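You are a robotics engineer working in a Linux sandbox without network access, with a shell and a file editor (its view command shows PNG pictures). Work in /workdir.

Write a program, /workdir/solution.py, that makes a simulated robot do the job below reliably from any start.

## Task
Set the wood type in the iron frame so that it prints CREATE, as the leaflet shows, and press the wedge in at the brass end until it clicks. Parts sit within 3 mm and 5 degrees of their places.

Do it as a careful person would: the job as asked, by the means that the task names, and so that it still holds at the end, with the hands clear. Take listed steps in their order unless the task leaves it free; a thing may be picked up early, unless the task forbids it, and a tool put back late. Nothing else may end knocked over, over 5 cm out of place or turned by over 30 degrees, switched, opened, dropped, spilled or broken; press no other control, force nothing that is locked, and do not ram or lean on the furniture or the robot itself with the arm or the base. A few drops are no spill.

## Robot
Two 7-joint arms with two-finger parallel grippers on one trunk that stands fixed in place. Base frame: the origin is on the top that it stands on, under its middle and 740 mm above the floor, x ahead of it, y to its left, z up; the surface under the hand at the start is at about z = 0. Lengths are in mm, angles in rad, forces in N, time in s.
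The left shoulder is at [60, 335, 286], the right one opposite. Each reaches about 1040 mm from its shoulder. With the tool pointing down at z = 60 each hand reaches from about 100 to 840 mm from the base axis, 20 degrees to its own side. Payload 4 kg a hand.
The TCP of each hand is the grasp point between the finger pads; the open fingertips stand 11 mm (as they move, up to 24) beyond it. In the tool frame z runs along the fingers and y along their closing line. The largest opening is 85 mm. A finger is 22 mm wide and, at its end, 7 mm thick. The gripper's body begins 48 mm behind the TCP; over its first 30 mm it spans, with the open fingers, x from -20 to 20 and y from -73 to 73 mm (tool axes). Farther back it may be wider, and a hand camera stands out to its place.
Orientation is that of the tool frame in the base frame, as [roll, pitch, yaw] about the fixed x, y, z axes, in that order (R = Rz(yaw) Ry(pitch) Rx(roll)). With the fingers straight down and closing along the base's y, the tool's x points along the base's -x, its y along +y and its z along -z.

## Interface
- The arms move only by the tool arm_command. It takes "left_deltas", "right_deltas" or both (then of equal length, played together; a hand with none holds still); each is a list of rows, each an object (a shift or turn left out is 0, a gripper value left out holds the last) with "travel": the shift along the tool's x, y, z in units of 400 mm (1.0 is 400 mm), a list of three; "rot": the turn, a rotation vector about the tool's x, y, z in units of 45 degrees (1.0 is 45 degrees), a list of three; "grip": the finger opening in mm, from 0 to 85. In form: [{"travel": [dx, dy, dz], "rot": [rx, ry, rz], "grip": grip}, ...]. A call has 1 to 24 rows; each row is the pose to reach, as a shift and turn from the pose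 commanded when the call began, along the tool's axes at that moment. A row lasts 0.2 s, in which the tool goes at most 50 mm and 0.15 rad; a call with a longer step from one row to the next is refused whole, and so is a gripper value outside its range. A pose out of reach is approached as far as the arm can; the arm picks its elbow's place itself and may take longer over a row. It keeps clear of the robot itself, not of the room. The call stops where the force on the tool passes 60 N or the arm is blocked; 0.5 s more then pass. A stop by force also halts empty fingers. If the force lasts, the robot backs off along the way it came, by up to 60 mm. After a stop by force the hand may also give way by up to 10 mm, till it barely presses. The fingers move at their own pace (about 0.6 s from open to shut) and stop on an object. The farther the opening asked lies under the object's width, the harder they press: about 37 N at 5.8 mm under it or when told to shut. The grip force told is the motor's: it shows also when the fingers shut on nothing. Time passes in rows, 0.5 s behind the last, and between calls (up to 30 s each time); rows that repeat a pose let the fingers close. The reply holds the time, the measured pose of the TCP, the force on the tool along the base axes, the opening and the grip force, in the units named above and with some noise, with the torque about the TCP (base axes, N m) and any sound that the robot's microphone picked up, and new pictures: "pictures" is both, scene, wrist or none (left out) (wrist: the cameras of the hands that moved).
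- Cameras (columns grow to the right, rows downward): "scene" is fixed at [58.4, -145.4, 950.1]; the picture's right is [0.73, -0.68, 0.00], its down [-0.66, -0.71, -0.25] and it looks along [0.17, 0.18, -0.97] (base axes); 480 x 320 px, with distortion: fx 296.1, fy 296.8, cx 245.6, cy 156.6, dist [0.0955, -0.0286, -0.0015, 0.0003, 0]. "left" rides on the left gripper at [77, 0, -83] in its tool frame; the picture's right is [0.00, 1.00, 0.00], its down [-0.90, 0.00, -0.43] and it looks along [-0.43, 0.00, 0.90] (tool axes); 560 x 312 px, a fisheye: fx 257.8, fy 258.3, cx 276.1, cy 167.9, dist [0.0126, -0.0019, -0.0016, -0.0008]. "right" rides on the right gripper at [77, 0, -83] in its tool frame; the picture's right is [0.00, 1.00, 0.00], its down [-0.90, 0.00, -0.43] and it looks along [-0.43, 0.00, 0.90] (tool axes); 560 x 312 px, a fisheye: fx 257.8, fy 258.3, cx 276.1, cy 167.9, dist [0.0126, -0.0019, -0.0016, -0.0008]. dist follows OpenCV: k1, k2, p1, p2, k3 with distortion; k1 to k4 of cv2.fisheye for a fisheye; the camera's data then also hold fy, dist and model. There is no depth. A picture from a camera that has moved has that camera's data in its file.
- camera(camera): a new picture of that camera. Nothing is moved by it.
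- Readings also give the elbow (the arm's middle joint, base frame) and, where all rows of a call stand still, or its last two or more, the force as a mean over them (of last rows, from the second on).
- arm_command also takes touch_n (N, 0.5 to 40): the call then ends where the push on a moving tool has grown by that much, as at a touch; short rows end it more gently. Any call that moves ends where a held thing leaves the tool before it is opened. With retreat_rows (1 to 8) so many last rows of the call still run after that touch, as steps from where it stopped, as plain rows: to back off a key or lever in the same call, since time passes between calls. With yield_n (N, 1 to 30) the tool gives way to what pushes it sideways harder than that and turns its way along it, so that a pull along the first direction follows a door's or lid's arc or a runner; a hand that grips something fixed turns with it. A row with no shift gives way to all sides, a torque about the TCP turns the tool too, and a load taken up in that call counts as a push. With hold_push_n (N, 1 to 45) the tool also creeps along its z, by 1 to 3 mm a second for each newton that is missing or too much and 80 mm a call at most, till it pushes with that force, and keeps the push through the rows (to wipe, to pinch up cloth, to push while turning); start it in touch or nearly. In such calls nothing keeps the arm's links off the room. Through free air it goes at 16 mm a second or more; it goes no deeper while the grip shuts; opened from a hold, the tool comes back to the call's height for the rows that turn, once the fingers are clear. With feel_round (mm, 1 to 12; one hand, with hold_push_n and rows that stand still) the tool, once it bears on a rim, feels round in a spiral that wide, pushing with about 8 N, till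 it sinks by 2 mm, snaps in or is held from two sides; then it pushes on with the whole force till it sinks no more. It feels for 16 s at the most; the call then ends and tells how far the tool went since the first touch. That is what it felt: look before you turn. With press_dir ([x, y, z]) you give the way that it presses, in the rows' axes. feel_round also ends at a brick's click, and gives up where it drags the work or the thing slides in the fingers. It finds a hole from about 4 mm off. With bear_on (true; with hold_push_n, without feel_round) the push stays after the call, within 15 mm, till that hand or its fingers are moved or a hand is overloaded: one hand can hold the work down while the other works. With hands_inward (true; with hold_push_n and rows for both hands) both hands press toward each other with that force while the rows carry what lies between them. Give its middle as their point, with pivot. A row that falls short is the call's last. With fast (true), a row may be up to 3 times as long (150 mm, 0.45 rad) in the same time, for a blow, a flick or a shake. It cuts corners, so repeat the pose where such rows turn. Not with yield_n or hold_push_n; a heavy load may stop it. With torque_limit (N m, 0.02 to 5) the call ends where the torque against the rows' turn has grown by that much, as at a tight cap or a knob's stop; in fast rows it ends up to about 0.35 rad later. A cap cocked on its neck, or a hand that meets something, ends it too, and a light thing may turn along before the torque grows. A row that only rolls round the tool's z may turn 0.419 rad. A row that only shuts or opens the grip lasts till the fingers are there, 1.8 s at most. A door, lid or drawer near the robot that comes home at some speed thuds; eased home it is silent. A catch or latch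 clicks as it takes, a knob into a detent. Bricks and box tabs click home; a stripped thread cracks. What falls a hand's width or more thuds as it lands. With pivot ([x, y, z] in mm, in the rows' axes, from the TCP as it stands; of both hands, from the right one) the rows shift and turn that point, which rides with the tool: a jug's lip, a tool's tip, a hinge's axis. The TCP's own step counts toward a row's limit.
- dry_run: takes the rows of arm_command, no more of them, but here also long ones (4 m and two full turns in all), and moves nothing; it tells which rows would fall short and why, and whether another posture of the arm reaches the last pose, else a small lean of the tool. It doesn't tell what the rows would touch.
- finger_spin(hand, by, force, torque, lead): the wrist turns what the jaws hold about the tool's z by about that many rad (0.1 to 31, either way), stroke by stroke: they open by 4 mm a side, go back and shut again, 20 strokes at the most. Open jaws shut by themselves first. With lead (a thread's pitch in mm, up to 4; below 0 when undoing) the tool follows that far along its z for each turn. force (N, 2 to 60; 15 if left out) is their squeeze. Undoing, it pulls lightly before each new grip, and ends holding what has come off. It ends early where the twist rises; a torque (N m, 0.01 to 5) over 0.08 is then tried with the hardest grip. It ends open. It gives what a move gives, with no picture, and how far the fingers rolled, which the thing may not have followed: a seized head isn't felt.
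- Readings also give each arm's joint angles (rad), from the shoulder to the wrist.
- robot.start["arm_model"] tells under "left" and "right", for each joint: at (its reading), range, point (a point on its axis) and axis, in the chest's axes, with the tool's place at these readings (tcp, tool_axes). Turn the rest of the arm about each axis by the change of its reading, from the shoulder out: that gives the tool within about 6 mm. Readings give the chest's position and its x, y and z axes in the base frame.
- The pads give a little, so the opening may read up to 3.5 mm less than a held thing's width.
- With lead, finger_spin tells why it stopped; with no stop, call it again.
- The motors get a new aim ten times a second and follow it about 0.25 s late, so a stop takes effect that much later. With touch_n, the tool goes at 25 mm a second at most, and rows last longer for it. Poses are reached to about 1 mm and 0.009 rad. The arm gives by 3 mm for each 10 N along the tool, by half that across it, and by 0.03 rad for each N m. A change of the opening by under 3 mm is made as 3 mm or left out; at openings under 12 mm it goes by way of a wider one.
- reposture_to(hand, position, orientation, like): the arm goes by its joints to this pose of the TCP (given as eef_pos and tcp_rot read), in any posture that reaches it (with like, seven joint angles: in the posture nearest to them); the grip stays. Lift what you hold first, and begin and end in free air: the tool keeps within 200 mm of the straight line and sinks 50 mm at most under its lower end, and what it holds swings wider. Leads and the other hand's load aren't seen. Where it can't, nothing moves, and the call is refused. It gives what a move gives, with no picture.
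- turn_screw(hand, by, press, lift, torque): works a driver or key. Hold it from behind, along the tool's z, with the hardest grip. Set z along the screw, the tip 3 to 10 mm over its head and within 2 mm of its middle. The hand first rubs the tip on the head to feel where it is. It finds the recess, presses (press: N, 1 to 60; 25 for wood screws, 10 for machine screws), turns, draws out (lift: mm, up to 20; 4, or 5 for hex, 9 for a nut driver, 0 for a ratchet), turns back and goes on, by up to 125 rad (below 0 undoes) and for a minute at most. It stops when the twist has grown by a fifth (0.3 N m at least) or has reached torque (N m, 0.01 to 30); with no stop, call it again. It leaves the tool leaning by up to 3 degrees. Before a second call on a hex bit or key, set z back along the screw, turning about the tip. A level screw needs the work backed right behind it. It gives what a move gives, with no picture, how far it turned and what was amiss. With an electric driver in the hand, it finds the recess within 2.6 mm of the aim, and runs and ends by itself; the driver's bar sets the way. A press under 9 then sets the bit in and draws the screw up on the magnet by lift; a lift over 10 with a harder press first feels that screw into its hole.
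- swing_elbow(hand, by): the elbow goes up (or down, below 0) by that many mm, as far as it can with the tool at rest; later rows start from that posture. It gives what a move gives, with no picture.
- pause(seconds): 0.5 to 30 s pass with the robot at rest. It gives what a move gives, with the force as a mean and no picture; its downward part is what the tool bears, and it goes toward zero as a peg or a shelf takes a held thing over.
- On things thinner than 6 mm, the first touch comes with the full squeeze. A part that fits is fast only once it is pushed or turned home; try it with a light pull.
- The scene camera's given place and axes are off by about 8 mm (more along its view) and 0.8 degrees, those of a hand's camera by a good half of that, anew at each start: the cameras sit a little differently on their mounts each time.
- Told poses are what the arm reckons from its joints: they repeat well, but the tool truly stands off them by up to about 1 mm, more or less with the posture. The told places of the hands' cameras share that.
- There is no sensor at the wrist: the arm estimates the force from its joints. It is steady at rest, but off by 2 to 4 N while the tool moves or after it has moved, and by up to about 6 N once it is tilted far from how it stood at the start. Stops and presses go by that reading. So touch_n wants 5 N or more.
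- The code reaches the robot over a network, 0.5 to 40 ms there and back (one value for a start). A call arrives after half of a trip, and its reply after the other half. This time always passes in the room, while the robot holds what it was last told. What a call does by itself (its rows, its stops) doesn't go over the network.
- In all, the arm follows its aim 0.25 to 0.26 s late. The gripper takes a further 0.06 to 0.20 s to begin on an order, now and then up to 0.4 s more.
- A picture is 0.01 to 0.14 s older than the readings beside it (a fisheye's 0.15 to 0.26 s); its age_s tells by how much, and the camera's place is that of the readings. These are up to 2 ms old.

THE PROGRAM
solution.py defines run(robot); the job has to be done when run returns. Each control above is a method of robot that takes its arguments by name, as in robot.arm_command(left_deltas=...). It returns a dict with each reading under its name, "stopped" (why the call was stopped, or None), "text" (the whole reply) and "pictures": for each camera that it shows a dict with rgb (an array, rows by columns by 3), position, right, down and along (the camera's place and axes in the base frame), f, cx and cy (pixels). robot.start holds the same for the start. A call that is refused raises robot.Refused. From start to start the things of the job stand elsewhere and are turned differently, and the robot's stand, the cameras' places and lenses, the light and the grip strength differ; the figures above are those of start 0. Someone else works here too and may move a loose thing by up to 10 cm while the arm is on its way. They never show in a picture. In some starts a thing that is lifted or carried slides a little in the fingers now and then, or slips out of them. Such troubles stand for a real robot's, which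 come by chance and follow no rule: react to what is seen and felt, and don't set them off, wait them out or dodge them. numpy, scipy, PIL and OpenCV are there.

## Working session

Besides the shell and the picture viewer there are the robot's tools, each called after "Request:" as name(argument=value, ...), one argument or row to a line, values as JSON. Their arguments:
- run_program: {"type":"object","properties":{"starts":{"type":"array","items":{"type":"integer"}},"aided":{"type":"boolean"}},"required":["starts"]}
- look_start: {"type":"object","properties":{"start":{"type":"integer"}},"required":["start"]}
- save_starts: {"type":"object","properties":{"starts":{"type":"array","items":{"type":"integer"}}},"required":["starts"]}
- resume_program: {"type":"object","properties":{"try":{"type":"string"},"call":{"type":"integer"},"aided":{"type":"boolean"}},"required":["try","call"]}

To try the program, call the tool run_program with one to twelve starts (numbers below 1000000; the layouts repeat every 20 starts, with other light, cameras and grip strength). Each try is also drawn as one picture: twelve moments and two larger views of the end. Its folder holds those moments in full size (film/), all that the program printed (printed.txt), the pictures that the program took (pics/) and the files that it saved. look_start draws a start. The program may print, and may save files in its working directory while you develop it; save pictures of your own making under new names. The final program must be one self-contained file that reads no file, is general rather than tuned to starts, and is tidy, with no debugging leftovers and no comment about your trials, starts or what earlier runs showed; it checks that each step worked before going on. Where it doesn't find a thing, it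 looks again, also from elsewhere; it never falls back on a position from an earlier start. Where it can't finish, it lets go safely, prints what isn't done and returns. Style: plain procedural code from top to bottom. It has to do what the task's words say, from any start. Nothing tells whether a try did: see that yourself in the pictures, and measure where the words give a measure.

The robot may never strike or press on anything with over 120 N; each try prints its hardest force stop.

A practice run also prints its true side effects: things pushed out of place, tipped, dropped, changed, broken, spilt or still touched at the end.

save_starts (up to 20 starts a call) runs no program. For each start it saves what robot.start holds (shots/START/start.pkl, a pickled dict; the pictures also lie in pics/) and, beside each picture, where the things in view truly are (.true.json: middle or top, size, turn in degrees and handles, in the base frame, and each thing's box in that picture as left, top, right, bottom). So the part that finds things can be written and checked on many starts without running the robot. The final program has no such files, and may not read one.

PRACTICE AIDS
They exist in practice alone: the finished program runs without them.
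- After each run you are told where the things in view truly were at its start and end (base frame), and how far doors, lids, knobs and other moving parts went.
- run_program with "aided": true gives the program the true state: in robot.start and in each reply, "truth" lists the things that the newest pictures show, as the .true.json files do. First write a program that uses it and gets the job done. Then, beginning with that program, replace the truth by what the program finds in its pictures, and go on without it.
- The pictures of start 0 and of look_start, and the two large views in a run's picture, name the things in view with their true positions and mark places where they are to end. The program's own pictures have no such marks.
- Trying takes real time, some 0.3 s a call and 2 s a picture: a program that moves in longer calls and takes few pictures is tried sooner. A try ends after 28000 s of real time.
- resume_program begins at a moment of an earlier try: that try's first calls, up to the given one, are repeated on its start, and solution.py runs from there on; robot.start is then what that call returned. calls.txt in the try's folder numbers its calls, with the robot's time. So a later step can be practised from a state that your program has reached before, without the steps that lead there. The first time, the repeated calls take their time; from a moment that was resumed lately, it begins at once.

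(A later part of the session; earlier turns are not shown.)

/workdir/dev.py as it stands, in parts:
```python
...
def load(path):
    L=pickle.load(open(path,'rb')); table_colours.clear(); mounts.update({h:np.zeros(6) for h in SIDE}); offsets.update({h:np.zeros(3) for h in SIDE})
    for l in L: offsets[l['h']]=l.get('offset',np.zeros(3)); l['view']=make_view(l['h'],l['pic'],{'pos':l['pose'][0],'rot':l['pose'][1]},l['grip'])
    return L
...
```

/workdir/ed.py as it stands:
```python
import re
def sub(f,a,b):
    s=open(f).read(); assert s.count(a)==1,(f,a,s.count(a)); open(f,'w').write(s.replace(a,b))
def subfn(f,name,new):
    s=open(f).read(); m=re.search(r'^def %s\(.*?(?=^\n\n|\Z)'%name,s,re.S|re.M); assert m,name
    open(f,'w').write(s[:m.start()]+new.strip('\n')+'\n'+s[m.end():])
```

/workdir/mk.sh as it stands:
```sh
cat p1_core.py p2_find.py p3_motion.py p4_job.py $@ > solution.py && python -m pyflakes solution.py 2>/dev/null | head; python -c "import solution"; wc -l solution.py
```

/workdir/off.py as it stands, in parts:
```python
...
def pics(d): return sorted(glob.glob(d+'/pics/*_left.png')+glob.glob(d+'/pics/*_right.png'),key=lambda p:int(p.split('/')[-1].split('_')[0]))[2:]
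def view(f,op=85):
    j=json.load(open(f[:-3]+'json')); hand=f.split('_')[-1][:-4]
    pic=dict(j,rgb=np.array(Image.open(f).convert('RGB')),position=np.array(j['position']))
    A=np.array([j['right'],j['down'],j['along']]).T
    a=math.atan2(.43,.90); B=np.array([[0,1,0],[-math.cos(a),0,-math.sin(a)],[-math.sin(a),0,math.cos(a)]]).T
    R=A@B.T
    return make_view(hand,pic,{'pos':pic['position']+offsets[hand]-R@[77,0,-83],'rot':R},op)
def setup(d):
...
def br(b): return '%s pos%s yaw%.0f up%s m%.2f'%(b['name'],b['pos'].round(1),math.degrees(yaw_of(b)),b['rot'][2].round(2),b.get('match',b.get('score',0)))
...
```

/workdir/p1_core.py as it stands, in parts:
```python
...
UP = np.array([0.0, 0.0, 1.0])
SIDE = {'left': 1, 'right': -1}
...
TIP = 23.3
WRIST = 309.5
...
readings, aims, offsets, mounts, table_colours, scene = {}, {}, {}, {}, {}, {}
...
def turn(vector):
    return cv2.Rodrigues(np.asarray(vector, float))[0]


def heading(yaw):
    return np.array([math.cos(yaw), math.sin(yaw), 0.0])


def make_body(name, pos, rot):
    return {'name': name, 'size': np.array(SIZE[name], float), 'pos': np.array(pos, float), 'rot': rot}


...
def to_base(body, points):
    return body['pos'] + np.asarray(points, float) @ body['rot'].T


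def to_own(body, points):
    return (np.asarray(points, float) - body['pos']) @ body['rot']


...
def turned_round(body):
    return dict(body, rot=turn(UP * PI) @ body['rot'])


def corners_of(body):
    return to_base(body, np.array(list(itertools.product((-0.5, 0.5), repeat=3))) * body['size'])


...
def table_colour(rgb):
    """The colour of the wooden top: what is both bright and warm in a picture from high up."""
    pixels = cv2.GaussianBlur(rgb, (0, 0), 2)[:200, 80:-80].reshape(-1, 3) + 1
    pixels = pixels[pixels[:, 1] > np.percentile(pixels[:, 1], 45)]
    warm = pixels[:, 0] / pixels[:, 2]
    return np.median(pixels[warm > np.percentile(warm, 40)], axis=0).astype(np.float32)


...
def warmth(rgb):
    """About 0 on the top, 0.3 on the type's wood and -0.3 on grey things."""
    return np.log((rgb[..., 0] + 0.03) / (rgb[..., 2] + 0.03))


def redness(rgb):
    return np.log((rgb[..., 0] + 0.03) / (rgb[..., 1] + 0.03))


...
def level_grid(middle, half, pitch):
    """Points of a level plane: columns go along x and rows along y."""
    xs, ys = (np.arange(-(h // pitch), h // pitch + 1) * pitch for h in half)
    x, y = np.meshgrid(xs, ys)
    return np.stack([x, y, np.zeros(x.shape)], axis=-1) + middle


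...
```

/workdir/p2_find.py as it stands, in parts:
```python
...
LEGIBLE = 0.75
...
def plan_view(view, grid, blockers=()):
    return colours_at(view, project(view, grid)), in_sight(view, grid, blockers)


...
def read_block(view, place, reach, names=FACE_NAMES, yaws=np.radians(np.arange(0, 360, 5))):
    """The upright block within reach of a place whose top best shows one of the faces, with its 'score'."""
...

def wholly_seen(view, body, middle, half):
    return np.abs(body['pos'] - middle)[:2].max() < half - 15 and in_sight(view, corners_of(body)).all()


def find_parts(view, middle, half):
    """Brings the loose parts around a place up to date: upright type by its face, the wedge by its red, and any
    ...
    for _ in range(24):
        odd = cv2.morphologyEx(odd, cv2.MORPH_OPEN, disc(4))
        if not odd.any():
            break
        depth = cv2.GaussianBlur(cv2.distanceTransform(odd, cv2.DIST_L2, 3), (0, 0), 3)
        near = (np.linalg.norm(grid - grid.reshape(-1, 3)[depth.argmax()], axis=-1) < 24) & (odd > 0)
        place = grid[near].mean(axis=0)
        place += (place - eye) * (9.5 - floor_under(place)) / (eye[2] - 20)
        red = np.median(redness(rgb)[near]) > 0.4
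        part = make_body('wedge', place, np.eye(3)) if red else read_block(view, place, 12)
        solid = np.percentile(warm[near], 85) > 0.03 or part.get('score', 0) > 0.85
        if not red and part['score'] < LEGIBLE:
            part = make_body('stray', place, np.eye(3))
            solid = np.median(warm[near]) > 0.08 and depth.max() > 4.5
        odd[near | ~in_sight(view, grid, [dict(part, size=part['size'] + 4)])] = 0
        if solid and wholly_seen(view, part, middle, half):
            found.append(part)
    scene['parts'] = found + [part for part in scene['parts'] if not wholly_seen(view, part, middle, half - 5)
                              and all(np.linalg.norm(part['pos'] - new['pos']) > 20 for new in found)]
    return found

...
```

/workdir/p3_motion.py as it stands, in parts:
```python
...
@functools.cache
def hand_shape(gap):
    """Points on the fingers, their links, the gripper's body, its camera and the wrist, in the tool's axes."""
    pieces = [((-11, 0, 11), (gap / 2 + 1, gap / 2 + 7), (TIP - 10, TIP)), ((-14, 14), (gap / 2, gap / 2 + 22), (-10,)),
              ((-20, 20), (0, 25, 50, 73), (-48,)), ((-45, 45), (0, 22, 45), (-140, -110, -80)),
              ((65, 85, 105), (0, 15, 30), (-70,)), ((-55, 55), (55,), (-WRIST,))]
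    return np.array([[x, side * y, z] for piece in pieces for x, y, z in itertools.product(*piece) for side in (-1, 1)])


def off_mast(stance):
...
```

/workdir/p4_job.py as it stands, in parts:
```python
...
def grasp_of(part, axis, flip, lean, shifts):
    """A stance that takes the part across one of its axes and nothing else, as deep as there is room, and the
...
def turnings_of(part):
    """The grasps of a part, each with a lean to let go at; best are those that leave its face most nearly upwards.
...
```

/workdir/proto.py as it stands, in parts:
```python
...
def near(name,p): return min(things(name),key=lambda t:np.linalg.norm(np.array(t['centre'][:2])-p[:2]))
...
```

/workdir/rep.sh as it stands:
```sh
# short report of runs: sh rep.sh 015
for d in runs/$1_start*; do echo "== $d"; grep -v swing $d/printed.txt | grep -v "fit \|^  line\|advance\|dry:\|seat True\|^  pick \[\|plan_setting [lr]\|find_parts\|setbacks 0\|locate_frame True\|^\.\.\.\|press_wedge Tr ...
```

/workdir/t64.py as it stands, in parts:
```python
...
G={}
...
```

View /workdir/tmp/a.png

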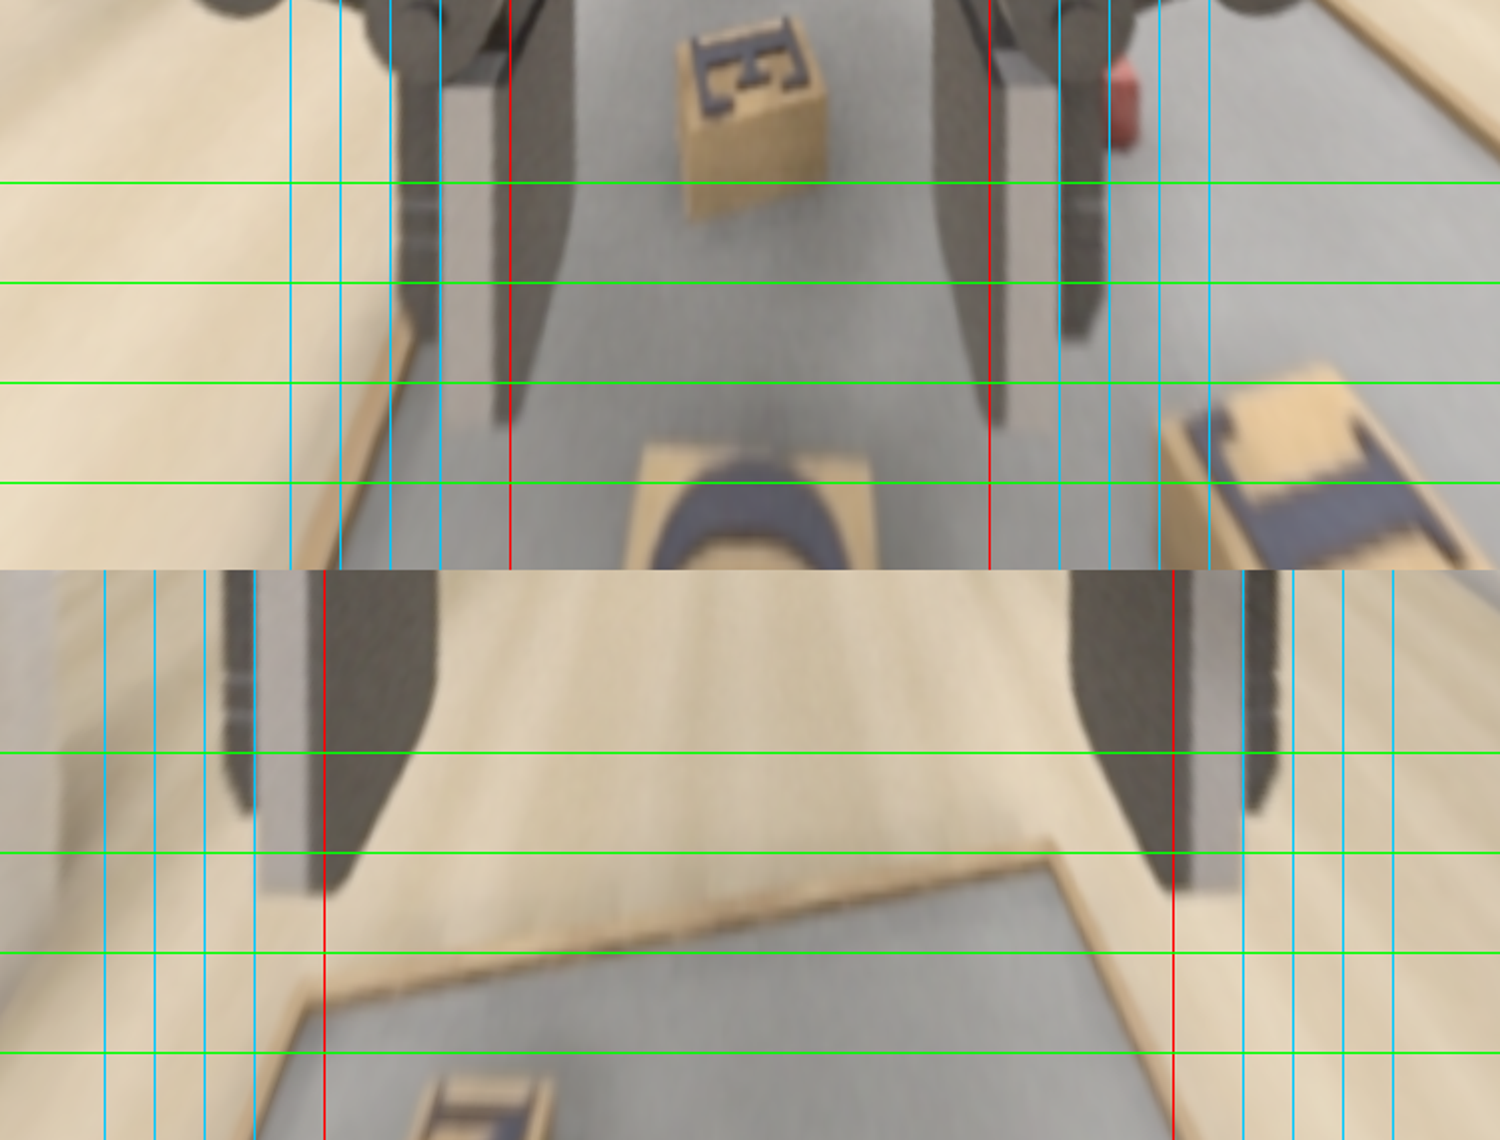

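```bash
cd /workdir && python - <<'EOF'
from ed import *
subfn('p3_motion.py','hand_shape','''def hand_shape(gap):
    """Points on the fingertips, their backing and links, the body, the camera and the wrist, in the tool's axes."""
    pieces = [((-11, 0, 11), (gap / 2 + 1, gap / 2 + 7), (TIP - 10, TIP)), ((-11, 0, 11), (gap / 2 + 12,), (TIP - 9,)),
              ((-14, 14), (gap / 2, gap / 2 + 22), (-10,)), ((-20, 20), (0, 25, 50, 73), (-48,)),
              ((-45, 45), (0, 22, 45), (-140, -110, -80)), ((65, 85, 105), (0, 15, 30), (-70,)),
              ((-55, 55), (55,), (-WRIST,))]
    return np.array([[x, side * y, z] for piece in pieces for x, y, z in itertools.product(*piece) for side in (-1, 1)])
''')
sub('p2_find.py','''def wholly_seen(''','''def wedge_along(points, place):
    """The wedge at a place, with its length along the spread of the points."""
    x, y = np.linalg.eigh(np.cov(points[:, :2].T))[1][:, 0]
    return make_body('wedge', place, turn(UP * math.atan2(y, x)))


def wholly_seen(''')
sub('p2_find.py','''        red = np.median(redness(rgb)[near]) > 0.4
        part = make_body('wedge', place, np.eye(3)) if red else read_block(view, place, 12)
        solid = np.percentile(warm[near], 85) > 0.03 or part.get('score', 0) > 0.85
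        if not red and part['score'] < LEGIBLE:
''','''        red = near & (redness(rgb) > 0.4)
        part = wedge_along(grid[red], place) if red.sum() > near.sum() / 2 else read_block(view, place, 12)
        solid = np.percentile(warm[near], 85) > 0.03 or part.get('score', 0) > 0.85
        if part.get('score', 1) < LEGIBLE:
''')
EOF
grep -n -B2 -A8 "def hand_shape" p3_motion.py; sh mk.sh; cat > t68.py <<'EOF'
from t64 import *
d='runs/036_start9158'
G.clear(); F=pics(d); table_colours.clear()
for h in SIDE: offsets[h]=np.zeros(3)
[view(f) for f in F[:2]]; base=dict(table_colours)
for h in SIDE: G[h]=270/base[h][0]
F=setup(d); scene['parts']=[]
v=view(F[17]); print(br(read_block(v,np.array([297,-142,16.5]),12)))
grid=level_grid([*scene['trays'][1]['pos'][:2],20],(130,130),1.5); rgb,seen=plan_view(v,grid); w=warmth(rgb)
print([br(p) for p in find_parts(v,scene['trays'][1]['pos'],190)])
print(np.percentile(w[np.linalg.norm(grid-[297,-142,20],axis=-1)<15],[10,50,85]),np.median(w[70:110,70:110]))
Image.fromarray(np.hstack([np.clip((w+.4)*400,0,255).astype(np.uint8),np.uint8(w>-.14)*255])).resize((1384,692),0).save('tmp/a.png')
EOF
python t68.py
```

```text
151-
152-@functools.cache
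153:def hand_shape(gap):
154-    """Points on the fingertips, their backing and links, the body, the camera and the wrist, in the tool's axes."""
155-    pieces = [((-11, 0, 11), (gap / 2 + 1, gap / 2 + 7), (TIP - 10, TIP)), ((-11, 0, 11), (gap / 2 + 12,), (TIP - 9,)),
156-              ((-14, 14), (gap / 2, gap / 2 + 22), (-10,)), ((-20, 20), (0, 25, 50, 73), (-48,)),
157-              ((-45, 45), (0, 22, 45), (-140, -110, -80)), ((65, 85, 105), (0, 15, 30), (-70,)),
158-              ((-55, 55), (55,), (-WRIST,))]
159-    return np.array([[x, side * y, z] for piece in pieces for x, y, z in itertools.product(*piece) for side in (-1, 1)])
160-
161-
1336 solution.py
C pos[ 297.  -142.    16.5] yaw-90 up[0. 0. 1.] m0.71
['N pos[ 292.4 -283.7   16.5] yaw-85 up[0. 0. 1.] m0.88', 'E pos[ 296.5 -213.2   16.5] yaw-105 up[0. 0. 1.] m0.89', 'T pos[ 375.3 -146.3   16.5] yaw80 up[0. 0. 1.] m0.94', 'wedge pos[ 375.3 -219.8   16.5] yaw-84 up[0. 0. 1.] m0.00']
[-0.14 -0.08 -0.02] -0.24327308
```

View /workdir/tmp/a.png

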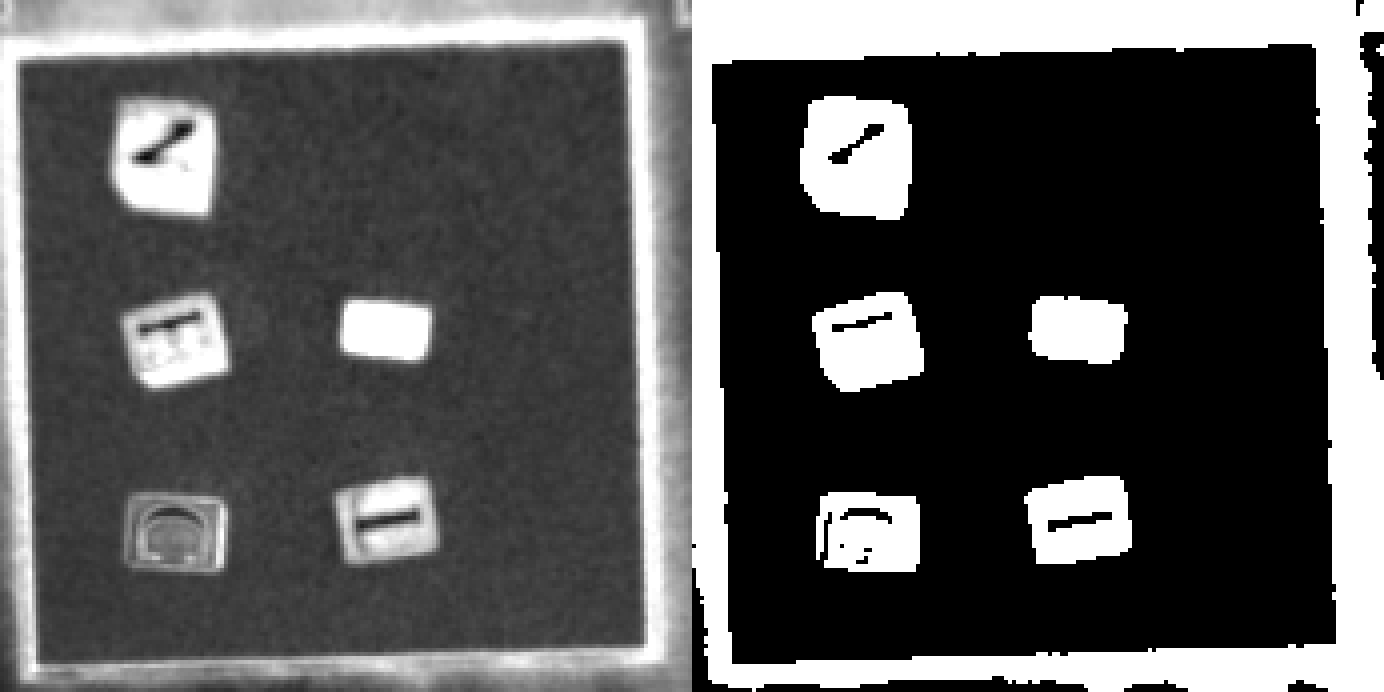

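```bash
cd /workdir && python - <<'EOF'
from ed import *
sub('p2_find.py'," or part.get('score', 0) > 0.85","")
EOF
sh mk.sh; cat > t69.py <<'EOF'
from off import *
import collections
NAMES={'iron type frame':'frame','flower block':'flower','red wedge':'wedge',**{f'letter {c.lower()} block':c for c in 'CREATNK'},'wedge tray':'tray','letter tray':'tray'}
rng=np.random.default_rng(1)
def gap(a,b):
    def outline(p):
        t=np.linspace(-.5,.5,17); o=np.ones(17)*.5
        return to_base(p,np.c_[np.r_[t,t,o,-o],np.r_[o,-o,t,t],np.zeros(68)]*p['size'])
    return min(np.linalg.norm(np.maximum(np.abs(to_own(q,outline(p)))[:,:2]-q['size'][:2]/2,0),axis=1).min() for p,q in((a,b),(b,a)))
stat=collections.Counter()
for s in range(0,20,2):
    things={}
    for f in glob.glob(f'shots/{s}/pics/*.true.json'):
        for t in json.load(open(f))['things']:
            if t['name'] in NAMES: things[(t['name'],*t['centre'])]=make_body(NAMES[t['name']],t['centre'],turn(UP*math.radians(t['yaw'])))
    B=list(things.values())
    scene.update(frame=[b for b in B if b['name']=='frame'][0],trays=[b for b in B if b['name']=='tray'],line=[],leaflet=([-600,600],[530,530]),luck=rng,setbacks=0)
    P=[b for b in B if b['name'] not in('frame','tray')]
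    n=0
    while n<60:
        p=P[rng.integers(len(P))]
        if p['name'] in 'NK': continue
        r=rng.uniform(30,100); q=dict(p,pos=p['pos']+r*heading(rng.uniform(0,7)),rot=turn(UP*rng.uniform(-.5,.5))@p['rot'])
        q['pos'][2]=16.5
        others=[o for o in P if o is not p]
        if not any(np.abs(to_own(t,corners_of(q)))[:,:2].max()<119 for t in scene['trays']): continue
        g=min(gap(q,o) for o in others)
        if g<2 or min(np.linalg.norm(q['pos']-o['pos']) for o in others)<20: continue
        n+=1; scene['parts']=others+[q]
        a=any(grasp_of(b,1,f,l,[-max(0,13.5-q['size'][0]/2)])[0] is not None for b in ([q,turned_round(q)] if q['name'] in('flower','wedge') else [q]) for f in(0,) for l in (0,.12,-.12) if not (scene.update(parts=others)))
        scene['parts']=others+[q]
        kind='set' if a else ('move' if turnings_of(q) else 'stuck')
        if kind=='move':
            t=turnings_of(q)[0]
            if abs(t[2][4])>.2 or abs(t[5])>.2: kind='move-leaning'
        stat[kind, 'gap<8' if g<8 else 'gap<15' if g<15 else 'wide']+=1
for k in sorted(stat): print(k,stat[k])
EOF
time python t69.py
```

```text
1336 solution.py
('move', 'gap<15') 13
('move', 'gap<8') 51
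('move-leaning', 'gap<15') 3
('move-leaning', 'gap<8') 4
('set', 'gap<15') 109
('set', 'gap<8') 71
('set', 'wide') 349
real	0m30.308s
user	0m30.354s
sys	0m0.056s
```

```bash
cd /workdir && sed -i 's/^PAD=10;/PAD=1500;/' shim.py && sh mk.sh shim.py
```

```text
1409 solution.py
```

Request:
resume_program(
  try="037_start52307",
  call=190,
  aided=true,
)

```text
start 52307: the program ran to its end; ended at 972 s after 548 calls; force stops 0; side effects: none; picture: runs/048_start52307/film.png
truly, at the start (base frame, mm): iron type frame middle [372.0, 109.0, 9.0], turned -20.0 degrees; letter c block middle [295.0, -143.0, 17.0], turned -87.0 degrees; letter r block middle [362.0, 258.0, 17.0], turned -92.0 degrees; letter e block middle [271.0, 317.0, 17.0], turned 8.0 degrees; letter a block middle [282.0, 246.0, 17.0], turned -78.0 degrees; letter t block middle [373.0, -148.0, 17.0], turned 79.0 degrees; letter e block middle [294.0, -215.0, 17.0], turned -105.0 degrees; flower block middle [352.0, 330.0, 17.0], turned -67.0 degrees; red wedge middle [372.0, -220.0, 16.0], turned -85.0 degrees; word stamp leaflet middle [612.0, 18.0, 133.0], turned -89.0 degrees; wedge tray middle [352.0, -215.0, 6.0], turned -93.0 degrees; letter tray middle [332.0, 325.0, 6.0], turned -82.0 degrees; letter n block middle [289.0, -284.0, 17.0], turned -84.0 degrees; letter k block middle [268.0, 387.0, 17.0], turned -89.0 degrees
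truly, at the end (base frame, mm): iron type frame middle [373.0, 109.0, 9.0], turned -20.0 degrees; letter c block middle [446.0, 81.0, 20.0], turned -20.0 degrees; letter r block middle [423.0, 90.0, 20.0], turned -20.0 degrees; letter e block middle [331.0, 124.0, 20.0], turned -20.0 degrees; letter a block middle [377.0, 107.0, 20.0], turned -20.0 degrees; letter t block middle [353.0, 116.0, 20.0], turned -20.0 degrees; letter e block middle [400.0, 98.0, 20.0], turned -20.0 degrees; flower block middle [312.0, 132.0, 20.0], turned -20.0 degrees; red wedge middle [295.0, 138.0, 19.0], turned -21.0 degrees; letter k block middle [268.0, 387.0, 17.0], turned -89.0 degrees; pink t-shirt middle [315.0, 607.0, 22.0], its own corners (two of the hem, then the upper outer ends) [[338.0, 557.0, 3.0], [309.0, 611.0, 2.0], [377.0, 640.0, 1.0], [200.0, 563.0, 2.0]], the middle of its top edge [280.0, 652.0, 2.0], 22% lying open; letter tray middle [332.0, 325.0, 6.0], turned -82.0 degrees
5  -0. ] gap 47
     fit pick wedge [ 0.6 -0.3] 0.1° m0.89
  pick [ 370.  -191.2   14.    -1.1    0. ]
     fit seat wedge [-1.2 -1.4] 0.0° m0.51
     fit seat frame [-0.3  0. ] -0.0° m0.98
  seat True
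     fit check_line frame [0.8 0.1] -0.2° m0.79
  line C-0 R-0 E-1 A-1 T-1 E-1 f-1 w+0
  advance True
    >#536 press_wedge r None snap [290.8, 139.5, 52.5] [-2.7, -6.0, 25.4] 25
    SHORT #537 rise right [290.6 139.9  70.   -0.4  -0. ] [290.9 138.6  56.7  -0.4   0. ] [ 0.9  0.8 -0.4  1.5  0.4  0.9  1.4] [255.2, -106.1, 584.0]
  press_wedge True
    swing r [251.9, -110.0, 589.0] -> [234.2, -103.1, 594.0] [ 0.  -0.2 -0.1]
     fit check_line frame [-0.   0.2] -0.0° m0.84
  line C-0 R-0 E-1 A-1 T-1 E-1 f-1 w+0
    swing reposture right None [ 0.9  0.4  0.2  1.3 -0.1  1.5  0.3] [-0.3  0.2  0.1  1.3 -0.   1.6  1.6] 5.0
    swing park right True [-0.3  0.2  0.1  1.3 -0.   1.6  1.6]
CREATE is set and the wedge has clicked.
pictures 71 cpu 40 widest elbow {'left': 395.0, 'right': 363.1}
............................................................................................................................................................................................................................................................................................................................................................................................................................................................................................................................................................................................................................................................................................................................................................................................................................................................................................................................................................................................................................................................................................................................................................................................................................................................................................................................................................................................................................................................................................................................................................
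```

```bash
cd /workdir && d=$(ls -d runs/* | tail -1); echo $d; grep -v swing $d/printed.txt | sed -n '6,22p' | cut -c1-200; tail -3 $d/printed.txt | cut -c1-100
```

```text
runs/048_start52307
  find_parts K(267.9 386.1 16.5 -90° s0.89) A(282.8 245.5 16.5 -80° s0.91) R(361.8 257.7 16.5 -95° s0.92) flower(351.5 329.0 16.5 115° s0.92) E(270.5 316.2 16.5 10° s0.87)
  find_parts N(287.7 -284.7 16.5 -85° s0.84) C(344.7 -196.8 16.5 -80° s0.90) E(292.6 -214.4 16.5 -105° s0.89) T(372.2 -148.7 16.5 80° s0.92) wedge(373.1 -222.9 16.5 -77°)
STEP #102 C pic 18 setbacks 0
  plan_setting right [ 344.4 -195.3   19.5   -1.4    0. ] -> [444.3  81.2  21.5  -0.4  -0. ] gap 48
     fit pick C [-0.6  0.2] 1.3° m0.76
  pick [ 344.6 -195.7   19.5   -1.4    0. ]
    >#111 advance r the held thing left the tool; the commanded pose i  [424.9, 29.5, 74.2] [-0.1, 0.2, 0.3] 
    dry: r row 6 (row 6: joint 6, 7 at its end (1 is at the shoulder); short by 2.0 mm and 0.873 rad; another posture of 
  find_parts stray(407.1 -11.8 10.5 0°)
     fit check_line frame [0.4 0.3] 0.1° m0.94
  line 
  advance False
STEP #129 C pic 21 setbacks 1
  examine C(406.7 -12.6 11.7 -47° up[1.0, 0.0, -0.0] m0.75) face[ 0.7 -0.7 -0. ]
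     truth letter c block [408.0, -13.0, 12.0] 137.0 tilt 90
  plan_moving left [405.8 -11.6   9.6   2.3  -0.6] -> [409.2 -11.4  11.8   1.    0.7] gap 48
     fit pick C [-0.   0.3] 0.3° m0.84
CREATE is set and the wedge has clicked.
pictures 71 cpu 40 widest elbow {'left': 395.0, 'right': 363.1}
....................................................................................................
```

```bash
cd /workdir && sed -i 's/^PAD=1500;/PAD=10;/' shim.py && sh rep.sh 048 190 40 && grep -n -A14 "^def grasp_of" p4_job.py
```

```text
== runs/048_start52307
  calibrate frame(371.7 107.9 9.0 -20° m0.93 s0.76)
  calibrate frame(371.9 107.6 9.0 -20° m0.92 s0.76)
STEP #129 C pic 21 setbacks 1
  examine C(406.7 -12.6 11.7 -47° up[1.0, 0.0, -0.0] m0.75) face[ 0.7 -0.7 -0. ]
     truth letter c block [408.0, -13.0, 12.0] 137.0 tilt 90
  plan_moving left [405.8 -11.6   9.6   2.3  -0.6] -> [409.2 -11.4  11.8   1.    0.7] gap 48
  examine wedge(370.8 -220.7 15.8 95° m0.77)
     truth red wedge [372.0, -220.0, 16.0] -85.0 tilt 0
    >#403 pick r the held thing left the tool; the commanded pose i  [372.0, -227.7, 74.7] [0.9, -0.4, -2.1] 
STEP #420 wedge pic 56 setbacks 1
  examine wedge(370.1 -194.5 12.8 83° up[-1.0, 0.0, 0.0] m0.80) face[0.1 1.  0. ]
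     truth red wedge [371.0, -194.0, 13.0] -108.0 tilt 90
  plan_moving right [ 370.3 -193.    15.4   -1.7   -0.6] -> [ 369.  -188.3   20.5   -4.2    0.7] gap 47
  examine wedge(366.8 -186.2 15.7 120° m0.83)
     truth red wedge [368.0, -186.0, 16.0] 120.0 tilt 0
    >#536 press_wedge r None snap [290.8, 139.5, 52.5] [-2.7, -6.0, 25.4] 25
    SHORT #537 rise right [290.6 139.9  70.   -0.4  -0. ] [290.9 138.6  56.7  -0.4   0. ] [ 0.9  0.8 -0.4  1.5  0.4  0.9  1.4] [255.2, -106.1, 584.0]
CREATE is set and the wedge has clicked.
pictures 71 cpu 40 widest elbow {'left': 395.0, 'right': 363.1}
143:def grasp_of(part, axis, flip, lean, shifts):
144-    """A stance that takes the part across one of its axes and nothing else, as deep as there is room, and the
145-    opening to come with. It lies off the part's middle by the first of the shifts that allows this."""
146-    closing, width = part['rot'][:, axis], part['size'][axis]
147-    yaw = math.atan2(closing[1], closing[0]) - PI / 2
148-    along = tool_at(np.array([0, 0, 0, yaw + flip, lean]))['rot'][:, 2]
149-    for shift, gap, depth in itertools.product(shifts, (width + 16, width + 7), (2.5, 1, -1, -3, -5)):
150-        stance = np.array([*(part['pos'] + shift * heading(yaw) + depth * along), yaw + flip, lean])
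151-        if not obstructed(to_base(tool_at(stance), np.vstack([hand_shape(gap), hand_shape(width)])), part):
152-            return stance, gap
153-    return None, None
154-
155-
156-def way_between(grasp, goal, height):
157-    """The stances of a carry: over the part, at it, lifted, over the goal, and at the goal."""
```

```bash
cd /workdir && python - <<'EOF'
from ed import *
sub('p4_job.py','''    for shift, gap, depth in itertools.product(shifts, (width + 16, width + 7), (2.5, 1, -1, -3, -5)):
''','''    grips = [(width + room, depth) for depths in ((2.5, 1, -1), (-3, -5)) for room in (16, 7) for depth in depths]
    for shift, (gap, depth) in itertools.product(shifts, grips):
''')
EOF
cat > glare.py <<'EOF'


_make_view = make_view
GAIN = {}
def make_view(hand, picture, tool, opening):
    if hand not in GAIN:
        GAIN[hand] = 268 / table_colour(picture['rgb'].astype(np.float32))[0]
    return _make_view(hand, dict(picture, rgb=np.clip(picture['rgb'] * GAIN[hand], 0, 255).astype(np.uint8)), tool, opening)
EOF
sh mk.sh glare.py shim.py
```

```text
1418 solution.py
```

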